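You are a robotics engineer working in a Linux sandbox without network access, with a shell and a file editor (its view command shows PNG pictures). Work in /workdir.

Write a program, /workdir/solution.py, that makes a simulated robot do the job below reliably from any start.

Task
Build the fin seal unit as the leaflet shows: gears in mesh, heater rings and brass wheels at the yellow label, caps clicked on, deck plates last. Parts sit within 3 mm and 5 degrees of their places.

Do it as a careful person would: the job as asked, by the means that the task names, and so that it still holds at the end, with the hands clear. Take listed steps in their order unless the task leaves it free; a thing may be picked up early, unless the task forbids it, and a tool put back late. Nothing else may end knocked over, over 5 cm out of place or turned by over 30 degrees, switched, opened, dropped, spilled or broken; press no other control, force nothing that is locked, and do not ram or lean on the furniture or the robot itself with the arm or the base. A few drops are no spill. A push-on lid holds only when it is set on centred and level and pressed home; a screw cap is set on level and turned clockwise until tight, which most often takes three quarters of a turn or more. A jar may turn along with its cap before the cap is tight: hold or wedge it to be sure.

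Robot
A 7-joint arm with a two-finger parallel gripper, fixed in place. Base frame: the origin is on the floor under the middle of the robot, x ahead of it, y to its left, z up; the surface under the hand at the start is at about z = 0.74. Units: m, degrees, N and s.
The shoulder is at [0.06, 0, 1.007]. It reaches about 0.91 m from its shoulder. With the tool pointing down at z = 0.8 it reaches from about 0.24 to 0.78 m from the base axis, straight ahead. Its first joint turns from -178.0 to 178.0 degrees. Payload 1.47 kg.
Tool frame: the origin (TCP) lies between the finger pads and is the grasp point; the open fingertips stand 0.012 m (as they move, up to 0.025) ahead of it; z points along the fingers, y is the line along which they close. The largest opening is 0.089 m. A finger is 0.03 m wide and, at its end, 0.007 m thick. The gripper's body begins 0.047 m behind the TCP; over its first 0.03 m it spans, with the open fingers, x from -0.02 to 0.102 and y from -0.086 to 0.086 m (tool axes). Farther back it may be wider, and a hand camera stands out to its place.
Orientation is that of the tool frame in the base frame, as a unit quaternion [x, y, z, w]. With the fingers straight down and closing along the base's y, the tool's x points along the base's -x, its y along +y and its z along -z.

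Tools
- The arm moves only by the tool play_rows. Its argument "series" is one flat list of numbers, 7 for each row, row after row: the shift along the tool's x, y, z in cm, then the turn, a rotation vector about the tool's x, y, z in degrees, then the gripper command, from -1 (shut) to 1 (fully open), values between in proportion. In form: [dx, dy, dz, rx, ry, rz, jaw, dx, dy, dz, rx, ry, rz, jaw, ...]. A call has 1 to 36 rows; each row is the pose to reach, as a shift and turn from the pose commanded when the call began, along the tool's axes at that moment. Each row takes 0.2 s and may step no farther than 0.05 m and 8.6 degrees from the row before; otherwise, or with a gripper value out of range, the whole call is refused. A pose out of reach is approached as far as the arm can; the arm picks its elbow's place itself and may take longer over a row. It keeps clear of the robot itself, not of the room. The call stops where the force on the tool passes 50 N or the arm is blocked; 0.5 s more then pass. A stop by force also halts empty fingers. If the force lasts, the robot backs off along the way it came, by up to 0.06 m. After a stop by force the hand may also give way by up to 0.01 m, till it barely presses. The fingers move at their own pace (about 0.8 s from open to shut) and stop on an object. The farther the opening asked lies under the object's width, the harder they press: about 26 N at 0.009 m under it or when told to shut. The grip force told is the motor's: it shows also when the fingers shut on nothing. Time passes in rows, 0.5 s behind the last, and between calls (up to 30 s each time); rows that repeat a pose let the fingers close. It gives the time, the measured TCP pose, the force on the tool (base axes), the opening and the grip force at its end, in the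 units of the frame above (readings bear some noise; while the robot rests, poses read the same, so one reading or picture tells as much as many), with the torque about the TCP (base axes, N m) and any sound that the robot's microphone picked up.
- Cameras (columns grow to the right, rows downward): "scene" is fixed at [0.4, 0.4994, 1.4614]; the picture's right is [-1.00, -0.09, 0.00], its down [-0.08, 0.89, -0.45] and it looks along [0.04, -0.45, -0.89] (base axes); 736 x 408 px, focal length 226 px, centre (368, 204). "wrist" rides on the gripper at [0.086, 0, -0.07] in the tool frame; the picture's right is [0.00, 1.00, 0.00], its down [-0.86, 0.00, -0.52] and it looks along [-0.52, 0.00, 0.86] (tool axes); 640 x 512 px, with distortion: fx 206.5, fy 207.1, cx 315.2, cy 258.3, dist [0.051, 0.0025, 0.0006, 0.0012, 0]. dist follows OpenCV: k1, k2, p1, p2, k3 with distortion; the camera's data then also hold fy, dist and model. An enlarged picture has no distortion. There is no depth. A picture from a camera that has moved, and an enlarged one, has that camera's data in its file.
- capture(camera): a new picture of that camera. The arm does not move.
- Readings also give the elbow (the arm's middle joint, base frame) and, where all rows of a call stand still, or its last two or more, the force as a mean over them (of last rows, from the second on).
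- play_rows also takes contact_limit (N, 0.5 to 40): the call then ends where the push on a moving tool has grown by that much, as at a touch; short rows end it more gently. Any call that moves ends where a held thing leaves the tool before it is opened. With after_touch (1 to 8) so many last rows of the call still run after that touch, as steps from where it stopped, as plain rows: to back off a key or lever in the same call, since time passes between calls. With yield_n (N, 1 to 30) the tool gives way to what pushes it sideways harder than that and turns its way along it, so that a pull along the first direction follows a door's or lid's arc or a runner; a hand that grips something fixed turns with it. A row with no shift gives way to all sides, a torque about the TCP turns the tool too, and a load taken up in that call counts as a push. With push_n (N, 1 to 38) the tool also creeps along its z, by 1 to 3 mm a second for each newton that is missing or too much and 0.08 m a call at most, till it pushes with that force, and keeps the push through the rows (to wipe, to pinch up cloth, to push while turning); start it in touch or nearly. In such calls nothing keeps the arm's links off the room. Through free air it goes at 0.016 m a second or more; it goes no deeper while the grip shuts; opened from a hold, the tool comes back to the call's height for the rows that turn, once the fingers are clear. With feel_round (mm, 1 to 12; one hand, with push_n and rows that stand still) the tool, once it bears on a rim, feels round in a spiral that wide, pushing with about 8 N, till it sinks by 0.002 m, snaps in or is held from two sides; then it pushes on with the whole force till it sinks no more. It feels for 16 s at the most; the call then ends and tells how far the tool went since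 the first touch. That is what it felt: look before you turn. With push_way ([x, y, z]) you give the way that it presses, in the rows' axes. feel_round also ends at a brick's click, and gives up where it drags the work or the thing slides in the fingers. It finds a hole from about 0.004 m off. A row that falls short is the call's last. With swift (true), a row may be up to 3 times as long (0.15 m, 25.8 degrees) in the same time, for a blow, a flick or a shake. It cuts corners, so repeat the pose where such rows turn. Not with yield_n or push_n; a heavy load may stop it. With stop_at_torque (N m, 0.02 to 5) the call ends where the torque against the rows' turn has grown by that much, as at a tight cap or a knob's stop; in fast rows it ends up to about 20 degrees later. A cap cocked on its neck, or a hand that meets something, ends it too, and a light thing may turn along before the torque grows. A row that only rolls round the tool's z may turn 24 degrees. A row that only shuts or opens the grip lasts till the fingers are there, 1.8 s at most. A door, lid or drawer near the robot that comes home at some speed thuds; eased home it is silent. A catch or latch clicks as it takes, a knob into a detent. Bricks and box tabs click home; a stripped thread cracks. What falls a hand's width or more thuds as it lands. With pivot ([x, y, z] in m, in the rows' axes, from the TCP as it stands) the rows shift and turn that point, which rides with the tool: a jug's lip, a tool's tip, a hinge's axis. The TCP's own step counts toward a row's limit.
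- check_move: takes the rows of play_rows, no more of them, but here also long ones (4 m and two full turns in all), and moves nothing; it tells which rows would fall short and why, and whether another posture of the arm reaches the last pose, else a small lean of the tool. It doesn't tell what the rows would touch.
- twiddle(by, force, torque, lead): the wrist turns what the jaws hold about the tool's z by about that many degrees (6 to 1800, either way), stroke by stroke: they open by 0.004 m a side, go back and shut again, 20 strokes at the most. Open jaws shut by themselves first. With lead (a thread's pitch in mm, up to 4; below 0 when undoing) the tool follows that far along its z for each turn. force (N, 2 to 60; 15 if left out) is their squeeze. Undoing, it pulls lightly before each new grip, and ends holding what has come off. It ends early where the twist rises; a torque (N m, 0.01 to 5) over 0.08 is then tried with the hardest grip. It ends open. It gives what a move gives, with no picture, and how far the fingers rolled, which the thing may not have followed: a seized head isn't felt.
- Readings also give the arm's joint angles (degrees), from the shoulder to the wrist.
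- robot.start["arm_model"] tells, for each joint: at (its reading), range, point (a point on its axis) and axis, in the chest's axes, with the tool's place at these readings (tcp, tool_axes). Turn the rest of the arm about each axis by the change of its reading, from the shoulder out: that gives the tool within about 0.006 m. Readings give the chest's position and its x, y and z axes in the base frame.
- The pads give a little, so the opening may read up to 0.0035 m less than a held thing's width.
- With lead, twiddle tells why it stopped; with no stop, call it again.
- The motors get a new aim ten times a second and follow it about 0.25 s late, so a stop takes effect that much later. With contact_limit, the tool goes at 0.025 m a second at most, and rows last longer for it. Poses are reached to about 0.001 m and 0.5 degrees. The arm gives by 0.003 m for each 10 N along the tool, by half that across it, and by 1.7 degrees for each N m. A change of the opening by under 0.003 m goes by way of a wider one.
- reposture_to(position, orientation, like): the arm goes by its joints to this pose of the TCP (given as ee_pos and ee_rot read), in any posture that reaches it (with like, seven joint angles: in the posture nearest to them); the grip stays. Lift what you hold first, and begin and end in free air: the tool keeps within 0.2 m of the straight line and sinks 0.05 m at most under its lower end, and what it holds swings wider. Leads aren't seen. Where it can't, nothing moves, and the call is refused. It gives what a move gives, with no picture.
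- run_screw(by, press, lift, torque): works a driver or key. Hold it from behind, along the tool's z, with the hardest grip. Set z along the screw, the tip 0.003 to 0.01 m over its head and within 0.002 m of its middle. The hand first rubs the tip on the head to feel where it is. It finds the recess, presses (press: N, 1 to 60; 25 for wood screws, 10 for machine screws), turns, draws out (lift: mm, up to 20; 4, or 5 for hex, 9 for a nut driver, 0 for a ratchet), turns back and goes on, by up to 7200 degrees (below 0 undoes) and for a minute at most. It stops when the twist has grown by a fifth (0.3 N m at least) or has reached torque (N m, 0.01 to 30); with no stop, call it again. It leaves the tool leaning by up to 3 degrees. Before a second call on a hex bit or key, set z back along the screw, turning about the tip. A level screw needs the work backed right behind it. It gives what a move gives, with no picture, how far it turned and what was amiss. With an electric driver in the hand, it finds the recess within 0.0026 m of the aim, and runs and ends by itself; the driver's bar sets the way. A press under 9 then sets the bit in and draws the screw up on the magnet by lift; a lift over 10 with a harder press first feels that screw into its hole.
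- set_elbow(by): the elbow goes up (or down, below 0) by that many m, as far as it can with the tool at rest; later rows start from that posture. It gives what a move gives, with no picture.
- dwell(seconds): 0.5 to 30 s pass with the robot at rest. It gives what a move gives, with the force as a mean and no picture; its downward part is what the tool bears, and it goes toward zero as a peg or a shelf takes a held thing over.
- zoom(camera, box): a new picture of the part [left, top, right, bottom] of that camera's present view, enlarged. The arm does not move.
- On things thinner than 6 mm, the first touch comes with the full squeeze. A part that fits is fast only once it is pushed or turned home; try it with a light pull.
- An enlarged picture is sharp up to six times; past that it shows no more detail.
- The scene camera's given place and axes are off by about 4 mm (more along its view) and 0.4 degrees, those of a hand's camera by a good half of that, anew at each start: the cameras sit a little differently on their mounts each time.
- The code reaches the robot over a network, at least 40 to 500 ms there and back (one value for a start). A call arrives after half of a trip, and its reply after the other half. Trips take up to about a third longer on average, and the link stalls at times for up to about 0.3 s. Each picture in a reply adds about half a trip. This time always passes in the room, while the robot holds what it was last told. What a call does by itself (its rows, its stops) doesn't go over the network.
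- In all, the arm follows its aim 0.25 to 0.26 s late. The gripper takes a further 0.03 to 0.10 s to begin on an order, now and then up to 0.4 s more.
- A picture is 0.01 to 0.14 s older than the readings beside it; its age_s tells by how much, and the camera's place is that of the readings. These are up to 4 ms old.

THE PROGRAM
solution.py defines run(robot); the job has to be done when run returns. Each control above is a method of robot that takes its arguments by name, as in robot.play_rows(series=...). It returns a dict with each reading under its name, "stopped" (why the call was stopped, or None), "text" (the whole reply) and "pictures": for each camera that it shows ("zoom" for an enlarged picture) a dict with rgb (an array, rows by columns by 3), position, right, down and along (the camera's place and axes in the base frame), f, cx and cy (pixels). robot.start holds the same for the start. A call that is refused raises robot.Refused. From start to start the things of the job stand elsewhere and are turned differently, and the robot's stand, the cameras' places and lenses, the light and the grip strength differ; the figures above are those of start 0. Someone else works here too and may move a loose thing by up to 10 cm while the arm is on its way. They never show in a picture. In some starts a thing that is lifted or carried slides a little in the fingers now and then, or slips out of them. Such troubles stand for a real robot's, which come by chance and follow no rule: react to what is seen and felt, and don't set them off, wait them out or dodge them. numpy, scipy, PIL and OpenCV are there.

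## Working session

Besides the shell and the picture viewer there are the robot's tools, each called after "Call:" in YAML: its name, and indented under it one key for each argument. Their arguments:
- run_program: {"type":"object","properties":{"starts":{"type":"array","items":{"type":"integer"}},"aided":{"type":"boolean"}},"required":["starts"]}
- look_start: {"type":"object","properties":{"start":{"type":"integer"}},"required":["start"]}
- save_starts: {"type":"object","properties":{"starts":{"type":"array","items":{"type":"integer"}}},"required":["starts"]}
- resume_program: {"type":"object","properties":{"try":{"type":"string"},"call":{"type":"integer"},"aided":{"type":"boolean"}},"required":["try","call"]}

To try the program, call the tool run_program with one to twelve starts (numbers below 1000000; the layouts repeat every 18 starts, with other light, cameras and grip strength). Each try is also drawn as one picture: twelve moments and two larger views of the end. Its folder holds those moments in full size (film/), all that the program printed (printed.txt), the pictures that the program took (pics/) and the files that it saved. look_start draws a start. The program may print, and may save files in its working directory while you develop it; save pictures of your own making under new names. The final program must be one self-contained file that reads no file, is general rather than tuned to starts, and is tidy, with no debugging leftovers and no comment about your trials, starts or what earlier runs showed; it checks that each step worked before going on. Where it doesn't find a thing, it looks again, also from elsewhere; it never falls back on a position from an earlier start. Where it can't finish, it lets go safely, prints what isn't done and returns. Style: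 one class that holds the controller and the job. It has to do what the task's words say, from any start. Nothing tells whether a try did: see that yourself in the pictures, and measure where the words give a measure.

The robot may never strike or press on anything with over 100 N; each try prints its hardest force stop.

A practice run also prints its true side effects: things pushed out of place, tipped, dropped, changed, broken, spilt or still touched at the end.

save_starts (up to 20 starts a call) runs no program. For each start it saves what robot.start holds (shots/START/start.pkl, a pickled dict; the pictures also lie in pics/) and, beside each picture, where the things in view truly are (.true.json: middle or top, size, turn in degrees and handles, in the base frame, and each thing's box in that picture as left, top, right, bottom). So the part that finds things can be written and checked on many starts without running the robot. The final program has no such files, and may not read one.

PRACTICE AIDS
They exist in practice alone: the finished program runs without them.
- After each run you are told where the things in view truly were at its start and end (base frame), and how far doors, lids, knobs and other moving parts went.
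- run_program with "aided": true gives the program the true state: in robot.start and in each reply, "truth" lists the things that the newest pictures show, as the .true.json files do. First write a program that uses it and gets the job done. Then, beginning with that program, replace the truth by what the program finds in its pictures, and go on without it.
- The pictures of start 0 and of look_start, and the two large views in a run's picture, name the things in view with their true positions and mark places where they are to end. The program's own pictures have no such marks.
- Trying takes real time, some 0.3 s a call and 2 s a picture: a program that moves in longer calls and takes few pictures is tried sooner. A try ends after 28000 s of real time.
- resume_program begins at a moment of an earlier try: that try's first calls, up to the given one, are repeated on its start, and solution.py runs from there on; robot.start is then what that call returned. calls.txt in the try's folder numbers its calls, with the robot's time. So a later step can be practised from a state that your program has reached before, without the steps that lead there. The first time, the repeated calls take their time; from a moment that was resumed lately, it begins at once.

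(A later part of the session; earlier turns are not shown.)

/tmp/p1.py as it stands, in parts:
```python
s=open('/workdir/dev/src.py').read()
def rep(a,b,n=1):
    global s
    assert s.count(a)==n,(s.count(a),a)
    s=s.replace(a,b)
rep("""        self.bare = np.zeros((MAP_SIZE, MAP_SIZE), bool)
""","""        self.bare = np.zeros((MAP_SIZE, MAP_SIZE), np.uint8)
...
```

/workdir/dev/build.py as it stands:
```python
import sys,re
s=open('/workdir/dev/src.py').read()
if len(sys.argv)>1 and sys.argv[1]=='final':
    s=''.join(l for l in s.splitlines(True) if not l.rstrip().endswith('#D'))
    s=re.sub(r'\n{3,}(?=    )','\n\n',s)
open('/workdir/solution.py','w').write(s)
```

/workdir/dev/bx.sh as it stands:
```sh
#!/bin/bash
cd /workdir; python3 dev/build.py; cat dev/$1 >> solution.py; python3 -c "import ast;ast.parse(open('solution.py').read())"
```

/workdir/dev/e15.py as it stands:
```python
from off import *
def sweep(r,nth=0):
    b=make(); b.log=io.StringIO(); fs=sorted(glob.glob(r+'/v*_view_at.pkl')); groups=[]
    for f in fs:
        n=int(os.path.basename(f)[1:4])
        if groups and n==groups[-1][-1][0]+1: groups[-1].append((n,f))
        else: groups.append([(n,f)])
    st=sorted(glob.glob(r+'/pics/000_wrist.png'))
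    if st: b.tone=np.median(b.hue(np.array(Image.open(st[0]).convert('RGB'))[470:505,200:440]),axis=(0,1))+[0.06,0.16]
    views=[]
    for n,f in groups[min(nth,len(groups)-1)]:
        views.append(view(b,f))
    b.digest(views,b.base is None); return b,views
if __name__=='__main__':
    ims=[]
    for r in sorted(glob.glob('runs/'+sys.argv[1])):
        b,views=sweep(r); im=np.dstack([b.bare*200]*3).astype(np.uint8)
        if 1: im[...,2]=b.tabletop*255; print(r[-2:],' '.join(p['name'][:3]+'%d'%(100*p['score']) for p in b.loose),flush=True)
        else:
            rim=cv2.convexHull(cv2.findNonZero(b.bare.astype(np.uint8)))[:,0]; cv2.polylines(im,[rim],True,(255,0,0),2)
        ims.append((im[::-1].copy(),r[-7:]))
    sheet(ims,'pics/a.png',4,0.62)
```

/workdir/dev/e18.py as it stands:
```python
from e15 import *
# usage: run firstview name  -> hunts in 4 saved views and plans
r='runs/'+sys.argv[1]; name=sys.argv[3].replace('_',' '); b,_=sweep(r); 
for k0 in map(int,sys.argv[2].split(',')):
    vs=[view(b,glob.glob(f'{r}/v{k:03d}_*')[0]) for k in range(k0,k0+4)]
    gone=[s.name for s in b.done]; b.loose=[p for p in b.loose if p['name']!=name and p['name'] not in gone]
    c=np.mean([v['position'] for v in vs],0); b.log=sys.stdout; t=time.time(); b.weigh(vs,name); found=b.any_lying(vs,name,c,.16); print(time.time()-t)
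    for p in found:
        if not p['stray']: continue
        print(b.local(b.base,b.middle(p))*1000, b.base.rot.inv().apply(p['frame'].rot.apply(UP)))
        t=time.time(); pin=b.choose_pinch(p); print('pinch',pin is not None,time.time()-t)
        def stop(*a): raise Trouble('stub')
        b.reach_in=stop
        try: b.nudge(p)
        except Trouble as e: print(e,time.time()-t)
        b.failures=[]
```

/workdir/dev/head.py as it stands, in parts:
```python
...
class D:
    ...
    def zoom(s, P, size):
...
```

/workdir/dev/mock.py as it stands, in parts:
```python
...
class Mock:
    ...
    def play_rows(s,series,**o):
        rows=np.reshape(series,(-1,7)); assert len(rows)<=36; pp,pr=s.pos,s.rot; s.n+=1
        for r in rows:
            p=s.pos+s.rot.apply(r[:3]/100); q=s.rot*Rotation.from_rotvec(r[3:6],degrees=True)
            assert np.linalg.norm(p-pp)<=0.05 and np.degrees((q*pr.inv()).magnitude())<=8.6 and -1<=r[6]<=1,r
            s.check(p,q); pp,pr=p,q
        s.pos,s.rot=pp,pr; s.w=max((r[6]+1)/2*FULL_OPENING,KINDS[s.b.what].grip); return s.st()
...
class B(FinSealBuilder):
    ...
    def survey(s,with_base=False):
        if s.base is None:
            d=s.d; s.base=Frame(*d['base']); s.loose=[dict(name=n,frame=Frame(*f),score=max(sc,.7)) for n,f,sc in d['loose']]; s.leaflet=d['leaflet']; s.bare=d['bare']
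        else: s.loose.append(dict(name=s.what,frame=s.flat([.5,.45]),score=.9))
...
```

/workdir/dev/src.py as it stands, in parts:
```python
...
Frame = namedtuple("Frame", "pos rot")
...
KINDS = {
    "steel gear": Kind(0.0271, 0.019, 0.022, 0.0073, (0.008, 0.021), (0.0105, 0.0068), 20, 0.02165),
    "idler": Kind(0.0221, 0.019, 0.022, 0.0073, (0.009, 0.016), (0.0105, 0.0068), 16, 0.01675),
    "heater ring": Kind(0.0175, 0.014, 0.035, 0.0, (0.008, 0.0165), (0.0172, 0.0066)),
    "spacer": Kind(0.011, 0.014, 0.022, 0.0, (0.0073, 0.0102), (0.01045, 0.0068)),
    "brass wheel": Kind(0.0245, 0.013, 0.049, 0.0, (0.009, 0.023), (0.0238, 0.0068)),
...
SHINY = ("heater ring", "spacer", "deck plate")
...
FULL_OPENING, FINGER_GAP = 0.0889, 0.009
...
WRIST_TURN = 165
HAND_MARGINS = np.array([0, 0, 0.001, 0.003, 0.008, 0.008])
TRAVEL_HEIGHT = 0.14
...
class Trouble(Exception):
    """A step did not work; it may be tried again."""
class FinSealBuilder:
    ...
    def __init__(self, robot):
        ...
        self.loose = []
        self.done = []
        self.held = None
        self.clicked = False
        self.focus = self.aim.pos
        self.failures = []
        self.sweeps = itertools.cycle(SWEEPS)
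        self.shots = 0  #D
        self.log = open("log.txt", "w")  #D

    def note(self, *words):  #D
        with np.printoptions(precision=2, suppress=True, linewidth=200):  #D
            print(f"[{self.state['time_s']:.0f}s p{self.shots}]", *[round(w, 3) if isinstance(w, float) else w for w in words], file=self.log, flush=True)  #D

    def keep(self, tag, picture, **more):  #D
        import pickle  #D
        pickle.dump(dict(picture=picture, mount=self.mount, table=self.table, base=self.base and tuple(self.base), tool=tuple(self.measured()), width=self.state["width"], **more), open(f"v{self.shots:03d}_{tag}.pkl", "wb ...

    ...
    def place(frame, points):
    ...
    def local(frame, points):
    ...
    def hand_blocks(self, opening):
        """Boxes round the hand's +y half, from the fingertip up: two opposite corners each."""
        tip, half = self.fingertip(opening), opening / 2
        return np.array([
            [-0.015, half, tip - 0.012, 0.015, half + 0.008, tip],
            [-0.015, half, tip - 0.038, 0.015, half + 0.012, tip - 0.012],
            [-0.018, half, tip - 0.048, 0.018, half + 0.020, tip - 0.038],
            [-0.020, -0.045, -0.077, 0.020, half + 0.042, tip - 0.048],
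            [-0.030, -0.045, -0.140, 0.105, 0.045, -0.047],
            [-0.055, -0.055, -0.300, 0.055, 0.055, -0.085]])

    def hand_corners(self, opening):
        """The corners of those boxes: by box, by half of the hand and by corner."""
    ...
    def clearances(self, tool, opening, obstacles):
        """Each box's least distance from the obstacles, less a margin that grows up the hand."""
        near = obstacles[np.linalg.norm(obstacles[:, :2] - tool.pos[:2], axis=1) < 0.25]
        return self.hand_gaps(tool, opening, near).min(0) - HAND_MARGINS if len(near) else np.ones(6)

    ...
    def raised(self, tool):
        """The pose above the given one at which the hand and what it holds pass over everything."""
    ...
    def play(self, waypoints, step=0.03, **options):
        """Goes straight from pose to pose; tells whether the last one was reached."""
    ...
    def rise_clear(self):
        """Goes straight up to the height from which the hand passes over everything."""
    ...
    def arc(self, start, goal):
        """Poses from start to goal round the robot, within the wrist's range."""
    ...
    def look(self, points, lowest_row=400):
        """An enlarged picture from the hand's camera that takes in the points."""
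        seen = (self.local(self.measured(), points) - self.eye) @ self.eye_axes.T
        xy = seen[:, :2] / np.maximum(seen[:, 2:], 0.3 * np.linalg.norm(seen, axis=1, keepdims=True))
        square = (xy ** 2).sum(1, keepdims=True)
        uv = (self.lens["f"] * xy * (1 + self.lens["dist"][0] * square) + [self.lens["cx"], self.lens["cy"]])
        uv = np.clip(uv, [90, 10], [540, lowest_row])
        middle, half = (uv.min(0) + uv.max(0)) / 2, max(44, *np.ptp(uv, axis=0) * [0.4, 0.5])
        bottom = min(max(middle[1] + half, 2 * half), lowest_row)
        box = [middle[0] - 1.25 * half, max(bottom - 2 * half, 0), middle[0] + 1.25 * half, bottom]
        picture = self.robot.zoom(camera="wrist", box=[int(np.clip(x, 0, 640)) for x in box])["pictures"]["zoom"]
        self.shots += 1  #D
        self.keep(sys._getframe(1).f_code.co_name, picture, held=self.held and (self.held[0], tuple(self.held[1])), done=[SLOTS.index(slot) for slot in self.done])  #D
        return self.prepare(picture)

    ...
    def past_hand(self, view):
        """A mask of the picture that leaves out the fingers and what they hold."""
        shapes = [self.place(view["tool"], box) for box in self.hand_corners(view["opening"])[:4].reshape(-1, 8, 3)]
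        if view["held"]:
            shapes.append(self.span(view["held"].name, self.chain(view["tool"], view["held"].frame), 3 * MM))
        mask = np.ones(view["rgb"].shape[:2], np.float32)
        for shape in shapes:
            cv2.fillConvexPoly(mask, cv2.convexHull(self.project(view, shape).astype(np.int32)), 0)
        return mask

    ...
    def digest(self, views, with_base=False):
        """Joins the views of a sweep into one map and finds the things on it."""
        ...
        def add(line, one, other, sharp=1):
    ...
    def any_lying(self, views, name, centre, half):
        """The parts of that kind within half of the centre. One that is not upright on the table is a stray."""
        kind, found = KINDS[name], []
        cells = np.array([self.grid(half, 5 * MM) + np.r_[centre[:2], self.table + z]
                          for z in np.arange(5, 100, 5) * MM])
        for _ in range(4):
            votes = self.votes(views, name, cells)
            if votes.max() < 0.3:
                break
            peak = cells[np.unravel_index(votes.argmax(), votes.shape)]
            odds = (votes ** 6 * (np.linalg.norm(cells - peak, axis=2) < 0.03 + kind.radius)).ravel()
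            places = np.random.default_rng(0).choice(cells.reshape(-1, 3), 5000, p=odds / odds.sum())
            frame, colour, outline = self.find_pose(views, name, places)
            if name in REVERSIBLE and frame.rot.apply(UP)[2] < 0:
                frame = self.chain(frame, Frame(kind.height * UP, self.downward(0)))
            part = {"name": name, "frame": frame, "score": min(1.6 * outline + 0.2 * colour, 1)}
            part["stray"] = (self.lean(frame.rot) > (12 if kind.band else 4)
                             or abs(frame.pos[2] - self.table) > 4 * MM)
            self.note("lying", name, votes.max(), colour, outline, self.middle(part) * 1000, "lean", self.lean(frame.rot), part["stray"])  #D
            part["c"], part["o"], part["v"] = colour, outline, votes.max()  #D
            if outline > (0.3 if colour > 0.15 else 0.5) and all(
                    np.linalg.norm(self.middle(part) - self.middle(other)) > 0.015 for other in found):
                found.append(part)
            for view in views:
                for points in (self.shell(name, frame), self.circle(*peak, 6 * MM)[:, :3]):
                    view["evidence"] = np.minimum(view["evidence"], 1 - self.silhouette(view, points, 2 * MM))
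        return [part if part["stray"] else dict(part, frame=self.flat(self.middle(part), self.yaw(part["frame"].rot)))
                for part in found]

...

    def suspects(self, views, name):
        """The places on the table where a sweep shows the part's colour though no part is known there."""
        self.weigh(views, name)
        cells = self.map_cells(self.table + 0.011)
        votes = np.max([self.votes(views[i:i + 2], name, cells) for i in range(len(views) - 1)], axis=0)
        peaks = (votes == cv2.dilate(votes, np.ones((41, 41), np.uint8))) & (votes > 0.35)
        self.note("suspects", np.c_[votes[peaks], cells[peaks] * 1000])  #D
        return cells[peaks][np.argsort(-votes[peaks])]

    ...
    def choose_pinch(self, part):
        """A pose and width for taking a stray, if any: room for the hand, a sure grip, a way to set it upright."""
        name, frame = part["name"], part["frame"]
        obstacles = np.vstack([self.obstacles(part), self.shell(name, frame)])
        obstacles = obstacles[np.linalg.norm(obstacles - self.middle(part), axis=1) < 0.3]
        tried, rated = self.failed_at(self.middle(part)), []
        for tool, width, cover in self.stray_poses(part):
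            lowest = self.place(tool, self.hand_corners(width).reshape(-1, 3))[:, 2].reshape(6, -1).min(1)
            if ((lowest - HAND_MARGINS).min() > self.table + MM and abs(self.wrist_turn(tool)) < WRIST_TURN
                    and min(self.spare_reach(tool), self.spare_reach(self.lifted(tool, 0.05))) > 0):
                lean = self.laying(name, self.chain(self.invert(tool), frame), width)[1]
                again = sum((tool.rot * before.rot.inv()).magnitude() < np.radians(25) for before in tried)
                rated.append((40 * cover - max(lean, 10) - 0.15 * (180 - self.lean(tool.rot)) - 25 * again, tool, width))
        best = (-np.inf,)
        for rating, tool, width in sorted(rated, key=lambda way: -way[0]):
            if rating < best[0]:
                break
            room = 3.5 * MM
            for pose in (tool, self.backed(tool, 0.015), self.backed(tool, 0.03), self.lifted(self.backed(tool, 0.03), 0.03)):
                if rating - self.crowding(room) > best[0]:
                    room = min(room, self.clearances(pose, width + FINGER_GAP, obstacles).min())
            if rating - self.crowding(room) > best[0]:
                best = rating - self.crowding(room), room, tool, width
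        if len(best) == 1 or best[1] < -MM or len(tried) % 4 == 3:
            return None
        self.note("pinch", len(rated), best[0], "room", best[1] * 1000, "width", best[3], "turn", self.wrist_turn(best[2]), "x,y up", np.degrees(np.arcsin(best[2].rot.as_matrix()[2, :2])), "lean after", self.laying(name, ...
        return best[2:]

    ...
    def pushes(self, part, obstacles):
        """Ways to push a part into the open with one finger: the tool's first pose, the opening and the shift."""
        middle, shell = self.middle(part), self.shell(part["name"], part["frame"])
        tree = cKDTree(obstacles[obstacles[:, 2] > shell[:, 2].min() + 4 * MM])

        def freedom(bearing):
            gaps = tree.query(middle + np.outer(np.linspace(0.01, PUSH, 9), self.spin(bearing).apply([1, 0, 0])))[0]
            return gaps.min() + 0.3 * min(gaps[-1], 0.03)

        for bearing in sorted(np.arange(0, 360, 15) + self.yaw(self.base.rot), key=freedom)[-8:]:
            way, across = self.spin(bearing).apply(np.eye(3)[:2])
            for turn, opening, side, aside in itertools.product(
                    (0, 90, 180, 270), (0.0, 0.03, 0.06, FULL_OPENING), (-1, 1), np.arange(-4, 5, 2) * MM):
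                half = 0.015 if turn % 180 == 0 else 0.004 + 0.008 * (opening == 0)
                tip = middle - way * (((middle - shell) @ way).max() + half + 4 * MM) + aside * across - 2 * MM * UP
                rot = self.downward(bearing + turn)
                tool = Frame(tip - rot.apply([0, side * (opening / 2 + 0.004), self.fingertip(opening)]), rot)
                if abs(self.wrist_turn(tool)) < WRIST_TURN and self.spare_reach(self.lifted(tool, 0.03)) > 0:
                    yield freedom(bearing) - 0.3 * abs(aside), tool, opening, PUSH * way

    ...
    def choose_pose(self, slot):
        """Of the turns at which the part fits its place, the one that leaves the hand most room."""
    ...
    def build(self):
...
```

```bash
cd /workdir && cat > /tmp/p2.py <<'E'
exec(open('/tmp/p1.py').read().split('rep("""        self.bare')[0])
rep('''            [-0.015, half, tip - 0.012, 0.015, half + 0.008, tip],
            [-0.015, half, tip - 0.038, 0.015, half + 0.012, tip - 0.012],
            [-0.018, half, tip - 0.048, 0.018, half + 0.020, tip - 0.038],
            [-0.020, -0.045, -0.077, 0.020, half + 0.042, tip - 0.048],
''','''            [-0.015, half, tip - 0.0075, 0.015, half + 0.0075, tip],
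            [-0.015, half, tip - 0.040, 0.015, half + 0.0145, tip - 0.0075],
            [-0.016, half, tip - 0.048, 0.016, half + 0.022, tip - 0.040],
            [-0.018, half, tip - 0.057, 0.018, half + 0.031, tip - 0.048],
            [-0.020, half, -0.077, 0.020, half + 0.042, tip - 0.057],
''')
rep("[0, 0, 0.001, 0.003, 0.008, 0.008]","[0, 0, 0, 0.001, 0.003, 0.007, 0.008]")
rep("if len(near) else np.ones(6)","if len(near) else 1 - HAND_MARGINS")
rep('["opening"])[:4].reshape(-1, 8, 3)]','["opening"])[:5].reshape(-1, 8, 3)]')
rep("lowest = self.place(tool, self.hand_corners(width).reshape(-1, 3))[:, 2].reshape(6, -1).min(1)",
    "lowest = (self.hand_corners(width) @ tool.rot.as_matrix()[2]).min(axis=(1, 2)) + tool.pos[2]")
rep("0.004 + 0.008 * (opening == 0)","0.008 + 0.007 * (opening == 0)")
open('/workdir/dev/src.py','w').write(s)
E
python3 /tmp/p2.py; python3 dev/e18.py 016_start62 108 cap; cd dev; python3 - <<'E'
s=open('mock.py').read()
s=s.replace("s.bare=d['bare']","s.bare=d['bare'].astype(np.uint8); s.tabletop=s.tabletop+1")
s=s.replace("    def suspects(","    def digest(s,*a): s.loose=[dict(name=n,frame=Frame(*f),score=max(sc,.7)) for n,f,sc in s.d['loose']]\n    def suspects(")
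open('mock.py','w').write(s)
E
python3 mock.py 0; grep -E "place rating|==" /tmp/mock0.txt | cut -c1-150 | awk 'NR%3!=0' | paste - - | sed 's/\[0s p0\]//g; s/Slot(name=//; s/xy=.*turn=[0-9]*)//'
```

```text
[0s p0] lying cap 0.4874196 0.196 0.397 [681.78  56.69 767.48] lean 90.393 True
[0s p0] lying cap 0.30225202 -0.057 0.08 [ 629.16 -191.01  868.75] lean 118.912 True
11.413763523101807
[-90.72430617  35.6973428   27.85593353] [ 0.99640726 -0.08441232 -0.0068652 ]
pinch False 5.016047954559326
[0s p0] nudge 28.168 [-107.72    5.25   50.53] 90.0 0.03 [ 0. 50.  0.]
stub 7.518677473068237
0 19 grasp [-0.3 -0.1] place [4.5 4.5] pd 1 {'reach': (np.float64(10.9), 'idler'), 'leaf': (np.float64(23.6), 'cap'), 'turn': (np.float64(13.2), 'steel gear'), 'rmin': (np.float64(333.1), 'deck plate')} 31
 == 'steel gear', 	 place rating 5.808 -151.827 0.595 [ 9.    9.    9.    8.77  6.03  6.33 20.  ] lean 0.003
 == 'steel gear', 	 place rating 4.49 -56.163 0.547 [ 3.49  9.01  9.01  8.77  7.42  6.69 20.  ] lean 0.003
 == 'steel gear', 	 place rating 6.002 135.546 0.582 [ 9.    9.    9.    8.77  6.01  6.33 20.  ] lean 0.003
 == 'steel gear', 	 place rating 4.47 122.313 0.533 [ 3.49  7.54  8.25  5.89  8.26 12.66 20.  ] lean 0.003
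 == 'idler', 	 place rating 6.432 83.125 0.538 [ 6.69  9.06 20.   19.23 18.62  5.86 20.  ] lean 0.003
 == 'heater ring', 	 place rating 7.845 78.077 0.595 [10.85  8.08  8.   14.98 20.   16.94 20.  ] lean 0.003
 == 'heater ring', 	 place rating 5.442 -52.493 0.547 [ 5.46  6.45 11.46 10.35 10.7  17.11 20.  ] lean 0.003
 == 'spacer', 	 place rating 7.995 -89.602 0.582 [ 9.03  9.03 10.18 14.49 20.   17.56 20.  ] lean 0.003
 == 'spacer', 	 place rating 7.98 88.498 0.533 [ 9.05  9.05 10.32 14.49 20.   20.   20.  ] lean 0.003
 == 'brass wheel', 	 place rating 7.48 129.986 0.595 [ 8.56 10.25 15.01 20.   20.   20.   20.  ] lean 0.003
 == 'brass wheel', 	 place rating 7.18 -33.299 0.547 [ 9.76  7.87  8.58 14.94 20.   20.   20.  ] lean 0.003
 == 'green wheel', 	 place rating 7.449 -47.614 0.582 [11.14 15.27 20.   19.33 20.   20.   20.  ] lean 0.003
 == 'green wheel', 	 place rating 7.055 -22.661 0.533 [10.4   7.89  9.02 14.96 20.   20.   20.  ] lean 0.003
 == 'cap', 	 place rating 7.205 -28.854 0.595 [ 9.01  9.23 20.   20.   20.   20.   20.  ] lean 0.003
 == 'cap', 	 place rating 7.264 -33.371 0.547 [ 8.38  9.22 20.   20.   20.   20.   20.  ] lean 0.003
 == 'cap', 	 place rating 7.132 -23.252 0.582 [ 8.47  9.22 20.   20.   20.   20.   20.  ] lean 0.003
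 == 'cap', 	 place rating 7.145 -24.234 0.533 [ 8.29  9.22 20.   20.   20.   20.   20.  ] lean 0.003
 == 'deck plate', 	 place rating 7.892 -99.346 0.516 [20. 20. 20. 20. 20. 20. 20.] lean 0.003
 == 'deck plate', 	 place rating 7.375 82.088 0.609 [20. 20. 20. 20. 20. 20. 20.] lean 0.003
```

```bash
cd /workdir && cat > /tmp/p3.py <<'E'
exec(open('/tmp/p1.py').read().split('rep("""        self.bare')[0])
rep("            if outline > (0.3 if colour > 0.15 else 0.5) and all(","            if outline > (0.25 + 0.05 * (name in SHINY) if colour > 0.15 else 0.5) and all(")
rep('''        self.log = open("log.txt", "w")  #D
''','''        self.log = open("log.txt", "w")  #D
        self.truth = None  #D
''')
rep('''        picture = self.robot.zoom(camera="wrist", box=[int(np.clip(x, 0, 640)) for x in box])["pictures"]["zoom"]
''','''        reply = self.robot.zoom(camera="wrist", box=[int(np.clip(x, 0, 640)) for x in box])
        picture = reply["pictures"]["zoom"]
        self.truth = reply.get("truth")  #D
''')
rep('''width=self.state["width"], **more)''','''width=self.state["width"], truth=self.truth, tone=self.tone, loose=[dict(p, frame=tuple(p["frame"])) for p in self.loose], **more)''')
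open('/workdir/dev/src.py','w').write(s)
E
python3 /tmp/p3.py; cat > dev/exp_rec.py <<'E'


ATTEMPTS = 5
ODDS = {"cap": 0.7, "spacer": 0.8, "heater ring": 0.4, "idler": 0.3, "steel gear": 0.15, "deck plate": 0.2}


class Exp(FinSealBuilder):
    def __init__(self, robot):
        super().__init__(robot)
        self.rng = np.random.default_rng(int(abs(self.lens["f"] * 1000 + self.aim.pos[0] * 1e5)) % 100000)
        self.seen = set()

    def install(self, slot):
        rng = self.rng
        if slot not in self.seen and rng.random() < ODDS.get(slot.name, 0.25):
            self.seen.add(slot)
            goal, unit = self.raised(self.choose_pose(slot)), rng.random() < 0.45
            self.rise_clear()
            path = self.arc(self.aim, goal)
            n = len(path) - 1 - int(rng.integers(0, 3)) if unit else int(rng.integers(0, max(len(path) - 4, 1)))
            n = max(n, 1)
            self.play(path[:n], 0.048)
            self.held, series, last = None, [], self.aim
            for i, pose in enumerate((path[n:] + [goal] * 3)[:3]):
                w = 2 * (KINDS[slot.name].grip + 0.006) / FULL_OPENING - 1
                series += [*100 * self.local(self.aim, pose.pos), *(self.aim.rot.inv() * pose.rot).as_rotvec(degrees=True), w]
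                last = pose
            self.state = self.robot.play_rows(series=[float(x) for x in series])
            self.aim, self.focus = last, path[min(n, len(path) - 1)].pos
            self.note("DROP", slot.name, unit, self.local(self.base, self.focus) * 1000, self.state.get("heard"))
            raise Trouble("dropped on purpose")
        self.seen.add(slot)
        super().install(slot)


def run(robot):
    Exp(robot).build()
E
dev/bx.sh exp_rec.py
```

```text
(no output)
```

Call:
run_program:
  starts: [1012,1013,1014,1015,1016,1017]
  aided: true

```text
start 1012: the program ran to its end; ended at 2004 s after 1065 calls; force stops 0; side effects: none; picture: runs/018_start1012/film.png
truly, at the start (base frame, m): fin seal base middle [0.614, -0.201, 0.783], turned -90.0 degrees; steel gear middle [0.416, -0.016, 0.749], turned -100.0 degrees; plain spacer middle [0.548, 0.283, 0.747], turned 107.0 degrees; green pulling wheel middle [0.376, -0.391, 0.746], turned -101.0 degrees; steel gear middle [0.441, 0.075, 0.749], turned 37.0 degrees; plain spacer middle [0.528, 0.239, 0.747], turned -118.0 degrees; green pulling wheel middle [0.546, -0.413, 0.746], turned -50.0 degrees; steel gear middle [0.549, -0.018, 0.749], turned -84.0 degrees; heater ring middle [0.504, -0.561, 0.747], turned 11.0 degrees; brass sealing wheel middle [0.458, -0.442, 0.746], turned -49.0 degrees; steel gear middle [0.553, 0.163, 0.749], turned 15.0 degrees; heater ring middle [0.487, -0.631, 0.747], turned 50.0 degrees; brass sealing wheel middle [0.585, -0.5, 0.746], turned 119.0 degrees; nylon idler gear middle [0.634, 0.057, 0.749], turned 95.0 degrees; deck plate middle [0.376, -0.195, 0.75], turned -90.0 degrees; deck plate middle [0.47, -0.191, 0.75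], turned -84.0 degrees
truly, at the end (base frame, m): fin seal base middle [0.614, -0.201, 0.783], turned -90.0 degrees; steel gear middle [0.639, -0.246, 0.766], turned -136.0 degrees; green pulling wheel middle [0.64, -0.156, 0.796], turned -120.0 degrees; steel gear middle [0.59, -0.155, 0.766], turned 72.0 degrees; green pulling wheel middle [0.589, -0.155, 0.796], turned -36.0 degrees; steel gear middle [0.589, -0.245, 0.766], turned 89.0 degrees; brass sealing wheel middle [0.639, -0.246, 0.796], turned -76.0 degrees; steel gear middle [0.639, -0.156, 0.766], turned 9.0 degrees; heater ring middle [0.639, -0.246, 0.783], turned 52.0 degrees; brass sealing wheel middle [0.589, -0.245, 0.796], turned 110.0 degrees; nylon idler gear middle [0.639, -0.201, 0.766], turned 90.0 degrees; deck plate middle [0.643, -0.201, 0.83], turned -90.0 degrees; deck plate middle [0.587, -0.2, 0.83], turned 90.0 degrees; fin seal leaflet middle [0.818, -0.141, 0.873], turned -93.0 degrees
steel gear: dropped on purpose
steel gear: dropped on purpose
heater ring: dropped on purpose
spacer: dropped on purpose
spacer: dropped on purpose
cap: dropped on purpose
cap: the cap could not be set upright
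cap: dropped on purpose
cap: dropped on purpose
cap: dropped on purpose

start 1013: the program ran to its end; ended at 5 s after 5 calls; force stops 0; side effects: none; picture: runs/018_start1013/film.png
truly, at the start (base frame, m): fin seal base middle [0.525, 0.428, 0.783], turned -54.0 degrees; steel gear middle [0.233, 0.409, 0.749], turned 81.0 degrees; plain spacer middle [0.164, 0.438, 0.747], turned -105.0 degrees; green pulling wheel middle [0.514, 0.168, 0.746], turned 51.0 degrees; steel gear middle [0.15, 0.517, 0.749], turned 43.0 degrees; plain spacer middle [0.105, 0.67, 0.747], turned -62.0 degrees; green pulling wheel middle [0.578, 0.226, 0.746], turned -40.0 degrees; steel gear middle [0.359, 0.549, 0.749], turned -16.0 degrees; heater ring middle [0.732, 0.047, 0.747], turned -7.0 degrees; brass sealing wheel middle [0.619, 0.1, 0.746], turned -80.0 degrees; steel gear middle [0.276, 0.498, 0.749], turned 173.0 degrees; heater ring middle [0.863, 0.11, 0.747], turned 162.0 degrees; brass sealing wheel middle [0.689, 0.252, 0.746], turned -173.0 degrees; nylon idler gear middle [0.411, 0.657, 0.749], turned -172.0 degrees; deck plate middle [0.337, 0.27, 0.75], turned -44.0 degrees; deck plate middle [0.407, 0.337, 0.75], turned -45.0 degrees
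truly, at the end (base frame, m): fin seal base middle [0.525, 0.428, 0.783], turned -54.0 degrees; steel gear middle [0.233, 0.409, 0.749], turned 81.0 degrees; plain spacer middle [0.164, 0.438, 0.747], turned -105.0 degrees; green pulling wheel middle [0.514, 0.168, 0.746], turned 51.0 degrees; steel gear middle [0.15, 0.517, 0.749], turned 43.0 degrees; plain spacer middle [0.105, 0.67, 0.747], turned -62.0 degrees; green pulling wheel middle [0.578, 0.226, 0.746], turned -40.0 degrees; steel gear middle [0.359, 0.549, 0.749], turned -16.0 degrees; heater ring middle [0.732, 0.047, 0.747], turned -7.0 degrees; brass sealing wheel middle [0.619, 0.1, 0.746], turned -80.0 degrees; steel gear middle [0.276, 0.498, 0.749], turned 173.0 degrees; heater ring middle [0.863, 0.11, 0.747], turned 162.0 degrees; brass sealing wheel middle [0.689, 0.252, 0.746], turned -173.0 degrees; nylon idler gear middle [0.411, 0.657, 0.749], turned -172.0 degrees; deck plate middle [0.337, 0.27, 0.75], turned -44.0 degrees; deck plate middle [0.407, 0.337, 0.75], turned -45.0 degrees
Stopped: it found no way there; nothing moved. Not fitted: steel gear, steel gear, steel gear, steel gear, idler, heater ring, heater ring, spacer, spacer, brass wheel, brass wheel, green wheel, green wheel, cap, cap, cap, cap, deck plate, deck plate

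start 1014: the program ran to its end; ended at 1543 s after 868 calls; force stops 0; side effects: none; picture: runs/018_start1014/film.png
truly, at the start (base frame, m): fin seal base middle [0.672, -0.03, 0.783], turned -74.0 degrees; steel gear middle [0.441, 0.176, 0.749], turned -161.0 degrees; plain spacer middle [0.677, 0.19, 0.747], turned 122.0 degrees; green pulling wheel middle [0.419, -0.327, 0.746], turned 174.0 degrees; steel gear middle [0.428, 0.294, 0.749], turned -125.0 degrees; plain spacer middle [0.62, 0.381, 0.747], turned 180.0 degrees; green pulling wheel middle [0.502, -0.27, 0.746], turned 154.0 degrees; steel gear middle [0.558, 0.154, 0.749], turned 0.0 degrees; heater ring middle [0.519, -0.435, 0.747], turned 82.0 degrees; brass sealing wheel middle [0.523, -0.357, 0.746], turned -107.0 degrees; steel gear middle [0.537, 0.279, 0.749], turned -87.0 degrees; heater ring middle [0.645, -0.499, 0.747], turned 125.0 degrees; brass sealing wheel middle [0.61, -0.367, 0.746], turned 10.0 degrees; nylon idler gear middle [0.757, 0.189, 0.749], turned -176.0 degrees; deck plate middle [0.433, -0.026, 0.75], turned -94.0 degrees; deck plate middle [0.521, -0.084, 0.75], turned -87.0 degrees
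truly, at the end (base frame, m): fin seal base middle [0.672, -0.03, 0.783], turned -74.0 degrees; steel gear middle [0.683, 0.02, 0.766], turned 151.0 degrees; green pulling wheel middle [0.683, 0.02, 0.796], turned -17.0 degrees; steel gear middle [0.708, -0.066, 0.766], turned -101.0 degrees; green pulling wheel middle [0.635, 0.006, 0.796], turned 160.0 degrees; steel gear middle [0.66, -0.08, 0.766], turned 178.0 degrees; brass sealing wheel middle [0.708, -0.066, 0.796], turned -158.0 degrees; steel gear middle [0.635, 0.006, 0.766], turned 124.0 degrees; heater ring middle [0.708, -0.066, 0.783], turned 129.0 degrees; brass sealing wheel middle [0.66, -0.08, 0.796], turned -47.0 degrees; nylon idler gear middle [0.696, -0.023, 0.766], turned -164.0 degrees; deck plate middle [0.645, -0.038, 0.83], turned 106.0 degrees; deck plate middle [0.698, -0.022, 0.83], turned -74.0 degrees
heater ring: dropped on purpose
spacer: dropped on purpose
spacer: dropped on purpose
brass wheel: dropped on purpose
brass wheel: dropped on purpose
green wheel: dropped on purpose
green wheel: the green wheel does not lie as it was seen
cap: dropped on purpose
cap: dropped on purpose
deck plate: dropped on purpose

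start 1015: the program ran to its end; ended at 66 s after 35 calls; force stops 0; side effects: none; picture: runs/018_start1015/film.png
truly, at the start (base frame, m): fin seal base middle [0.446, 0.46, 0.783], turned 136.0 degrees; steel gear middle [0.152, 0.397, 0.749], turned -93.0 degrees; plain spacer middle [0.056, 0.525, 0.747], turned 32.0 degrees; green pulling wheel middle [0.478, 0.153, 0.746], turned 54.0 degrees; steel gear middle [0.138, 0.523, 0.749], turned -133.0 degrees; plain spacer middle [0.009, 0.494, 0.747], turned -139.0 degrees; green pulling wheel middle [0.55, 0.279, 0.746], turned -37.0 degrees; steel gear middle [0.25, 0.529, 0.749], turned 160.0 degrees; heater ring middle [0.751, 0.021, 0.747], turned 136.0 degrees; brass sealing wheel middle [0.525, 0.09, 0.746], turned 54.0 degrees; steel gear middle [0.2, 0.598, 0.749], turned 36.0 degrees; heater ring middle [0.665, 0.219, 0.747], turned 112.0 degrees; brass sealing wheel middle [0.589, 0.168, 0.746], turned -34.0 degrees; nylon idler gear middle [0.309, 0.597, 0.749], turned -46.0 degrees; deck plate middle [0.268, 0.257, 0.75], turned -44.0 degrees; deck plate middle [0.354, 0.312, 0.75], turned -47.0 degrees
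truly, at the end (base frame, m): fin seal base middle [0.446, 0.46, 0.783], turned 136.0 degrees; steel gear middle [0.152, 0.397, 0.749], turned -93.0 degrees; plain spacer middle [0.056, 0.525, 0.747], turned 32.0 degrees; green pulling wheel middle [0.478, 0.153, 0.746], turned 54.0 degrees; steel gear middle [0.138, 0.523, 0.749], turned -133.0 degrees; plain spacer middle [0.009, 0.494, 0.747], turned -139.0 degrees; green pulling wheel middle [0.55, 0.279, 0.746], turned -37.0 degrees; steel gear middle [0.25, 0.529, 0.749], turned 160.0 degrees; heater ring middle [0.751, 0.021, 0.747], turned 136.0 degrees; brass sealing wheel middle [0.525, 0.09, 0.746], turned 54.0 degrees; steel gear middle [0.2, 0.598, 0.749], turned 36.0 degrees; heater ring middle [0.665, 0.219, 0.747], turned 112.0 degrees; brass sealing wheel middle [0.589, 0.168, 0.746], turned -34.0 degrees; nylon idler gear middle [0.309, 0.597, 0.749], turned -46.0 degrees; deck plate middle [0.268, 0.257, 0.75], turned -44.0 degrees; deck plate middle [0.354, 0.312, 0.75], turned -47.0 degrees
Stopped: it found no way there; nothing moved. Not fitted: steel gear, steel gear, steel gear, steel gear, idler, heater ring, heater ring, spacer, spacer, brass wheel, brass wheel, green wheel, green wheel, cap, cap, cap, cap, deck plate, deck plate

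start 1016: the program ran to its end; ended at 1901 s after 889 calls; force stops 0; side effects: none; picture: runs/018_start1016/film.png
truly, at the start (base frame, m): fin seal base middle [0.648, -0.035, 0.783], turned -89.0 degrees; steel gear middle [0.453, 0.129, 0.749], turned 8.0 degrees; plain spacer middle [0.582, 0.291, 0.747], turned 147.0 degrees; green pulling wheel middle [0.456, -0.272, 0.746], turned -100.0 degrees; steel gear middle [0.473, 0.335, 0.749], turned 124.0 degrees; plain spacer middle [0.781, 0.221, 0.747], turned 60.0 degrees; green pulling wheel middle [0.542, -0.273, 0.746], turned 173.0 degrees; steel gear middle [0.653, 0.161, 0.749], turned -88.0 degrees; heater ring middle [0.486, -0.466, 0.747], turned -29.0 degrees; brass sealing wheel middle [0.466, -0.392, 0.746], turned 132.0 degrees; steel gear middle [0.573, 0.147, 0.749], turned -175.0 degrees; heater ring middle [0.571, -0.482, 0.747], turned -67.0 degrees; brass sealing wheel middle [0.66, -0.335, 0.746], turned 97.0 degrees; nylon idler gear middle [0.724, 0.171, 0.749], turned 95.0 degrees; deck plate middle [0.44, -0.051, 0.75], turned -100.0 degrees; deck plate middle [0.537, -0.044, 0.75], turned -90.0 degrees
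truly, at the end (base frame, m): fin seal base middle [0.648, -0.035, 0.783], turned -89.0 degrees; steel gear middle [0.672, 0.011, 0.766], turned -41.0 degrees; plain spacer middle [0.672, 0.01, 0.783], turned 116.0 degrees; green pulling wheel middle [0.672, 0.01, 0.796], turned -140.0 degrees; steel gear middle [0.624, -0.081, 0.766], turned 35.0 degrees; green pulling wheel middle [0.622, 0.009, 0.796], turned 164.0 degrees; steel gear middle [0.674, -0.079, 0.766], turned -59.0 degrees; heater ring middle [0.674, -0.08, 0.783], turned 127.0 degrees; brass sealing wheel middle [0.674, -0.08, 0.796], turned 8.0 degrees; steel gear middle [0.622, 0.009, 0.766], turned 35.0 degrees; heater ring middle [0.624, -0.081, 0.783], turned 44.0 degrees; brass sealing wheel middle [0.623, -0.08, 0.796], turned 70.0 degrees; nylon idler gear middle [0.673, -0.035, 0.766], turned 68.0 degrees; deck plate middle [0.676, -0.035, 0.83], turned -89.0 degrees; deck plate middle [0.676, 0.167, 0.75], turned -167.0 degrees; shaft cap middle [0.624, -0.08, 0.81], turned -75.0 degrees
steel gear: the steel gear does not lie as it was seen
heater ring: dropped on purpose
heater ring: dropped on purpose
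spacer: dropped on purpose
brass wheel: dropped on purpose
A cap is pressed onto its shaft but was not heard to click.
cap: dropped on purpose
cap: dropped on purpose
deck plate: dropped on purpose
deck plate: the deck plate slipped out of the fingers
deck plate: the deck plate slipped out of the fingers
deck plate: the fingers met something beside the deck plate
deck plate: the fingers met something beside the deck plate
deck plate: the deck plate is not between the fingers
Stopped: the deck plate could not be fitted. Not fitted: deck plate

start 1017: the program ran to its end; ended at 1325 s after 524 calls; force stops 0; side effects: fin gear is still touched; picture: runs/018_start1017/film.png
truly, at the start (base frame, m): fin seal base middle [0.729, -0.055, 0.783], turned -98.0 degrees; steel gear middle [0.542, 0.147, 0.749], turned 179.0 degrees; plain spacer middle [0.478, 0.352, 0.747], turned 166.0 degrees; green pulling wheel middle [0.483, -0.253, 0.746], turned -129.0 degrees; steel gear middle [0.515, 0.265, 0.749], turned -96.0 degrees; plain spacer middle [0.498, 0.205, 0.747], turned -50.0 degrees; green pulling wheel middle [0.606, -0.277, 0.746], turned -159.0 degrees; steel gear middle [0.644, 0.145, 0.749], turned 59.0 degrees; heater ring middle [0.515, -0.504, 0.747], turned 89.0 degrees; brass sealing wheel middle [0.485, -0.361, 0.746], turned 75.0 degrees; steel gear middle [0.641, 0.251, 0.749], turned -131.0 degrees; heater ring middle [0.665, -0.551, 0.747], turned -155.0 degrees; brass sealing wheel middle [0.608, -0.384, 0.746], turned -144.0 degrees; nylon idler gear middle [0.792, 0.164, 0.749], turned 81.0 degrees; deck plate middle [0.483, -0.042, 0.75], turned -83.0 degrees; deck plate middle [0.579, -0.085, 0.75], turned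 -92.0 degrees
truly, at the end (base frame, m): fin seal base middle [0.729, -0.055, 0.783], turned -98.0 degrees; plain spacer middle [0.478, 0.352, 0.747], turned 166.0 degrees; green pulling wheel middle [0.483, -0.253, 0.746], turned -129.0 degrees; plain spacer middle [0.498, 0.205, 0.747], turned -50.0 degrees; green pulling wheel middle [0.606, -0.277, 0.746], turned -159.0 degrees; heater ring middle [0.515, -0.504, 0.747], turned 89.0 degrees; brass sealing wheel middle [0.485, -0.361, 0.746], turned 75.0 degrees; steel gear middle [0.396, 0.392, 1.06], turned 141.0 degrees; brass sealing wheel middle [0.608, -0.384, 0.746], turned -144.0 degrees; nylon idler gear middle [0.792, 0.164, 0.749], turned 81.0 degrees; deck plate middle [0.483, -0.042, 0.75], turned -83.0 degrees; deck plate middle [0.579, -0.085, 0.75], turned -92.0 degrees; shaft cap middle [0.729, 0.335, 0.747], turned -37.0 degrees; shaft cap middle [0.625, 0.326, 0.747], turned -141.0 degrees
steel gear: dropped on purpose
steel gear: the steel gear does not lie as it was seen
steel gear: dropped on purpose
steel gear: the steel gear could not be set upright
steel gear: dropped on purpose
steel gear: it found no way there; nothing moved
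steel gear: it found no way there; nothing moved
steel gear: it found no way there; nothing moved
steel gear: it found no way there; nothing moved
Stopped: the steel gear could not be fitted. Not fitted: steel gear, idler, heater ring, heater ring, spacer, spacer, brass wheel, brass wheel, green wheel, green wheel, cap, cap, cap, cap, deck plate, deck plate
The hand could not withdraw: it found no way there; nothing moved
```

```bash
cd /workdir; cat runs/018_start1013/calls.txt | cut -c1-330; cat runs/018_start1013/log.txt; tail -4 runs/018_start1015/calls.txt | cut -c1-330;  tail -5 runs/018_start1015/log.txt | cut -c1-200; grep -B12 -m1 "no way" runs/018_start1017/log.txt | cut -c1-200
```

```text
1 1.6 s reposture_to
2 1.7 s zoom
3 2.9 s play_rows
4 4.7 s play_rows
[2s p0]    posture None [89.5, 20.2, 4.8, 72.2, -1.5, 87.8, -88.7]
31 58.0 s zoom
32 59.8 s play_rows
33 64.5 s play_rows
34 66.1 s play_rows
[12s p7] map [('deck ', 0.89, 348, 314), ('deck ', 0.86, 263, 259), ('steel', 1.0, 151, 393), ('steel', 1.0, 245, 528), ('steel', 1.0, 198, 594), ('steel', 0.99, 134, 521), ('brass', 1.0, 585, 172), (
[50s p12] calibrated 0.378 [446.89 462.65 734.82] -223.168 [-0.06 -0.44  0.37] [ 0.12 -1.18  7.07]
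[53s p12]    posture None [52.0, 27.4, 0.7, 61.6, -0.3, 90.8, 90.4]
[56s p13]    posture None [76.9, 28.0, -4.2, 60.8, 2.0, 91.4, 88.9]
[58s p14]    posture None [100.0, 28.0, -5.7, 60.8, 2.6, 91.4, 88.7]
[1226s p126] grasp way [-90.   0.] rating 8.0 r 0.562
[1231s p127] measured steel gear 0.957 [551.9  271.86 739.2 ] 7.803 moved [ 1.3  -1.86  0.  ]
[1238s p127] gripped 0.021 22.8 [0.3, 0.1, 0.8] [0.01, -0.01, -0.02] [-1.69 -0.38  0.05]
[1238s p127] place rating 4.414 -66.568 0.701 [ 3.54  7.08  7.    3.75  9.87 13.63 20.  ] lean 0.003
[1243s p127] DROP steel gear False [-220.3 -111.1  140. ] thud
[1243s p127] TROUBLE dropped on purpose
[1259s p131] lying steel gear 0.8372175 0.792 0.494 [626.52 197.5  748.94] lean 177.349 True
[1277s p135] lying steel gear 0.8599933 0.747 0.52 [626.26 197.32 748.66] lean 179.423 True
[1277s p135] pinch 1624 -49.001 room 3.5 width 0.054 turn -36.028 x,y up [-30.    -0.29] lean after 84.501
[1297s p135] at stray [ 2.04  0.51 -1.71] [7.7, 65.3, 12.5, 49.0, 4.4, 91.8, 31.5]
[1300s p136] gripped 0.054 22.9 [0.2, 0.2, 0.6] [0.01, -0.02, -0.01] [ 1.99  0.51 -1.8 ]
[1313s p136]    mend [14.3, 26.6, 35.9, 110.5, -163.8, 18.6, 149.7]
[1316s p136] TROUBLE it found no way there; nothing moved
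```

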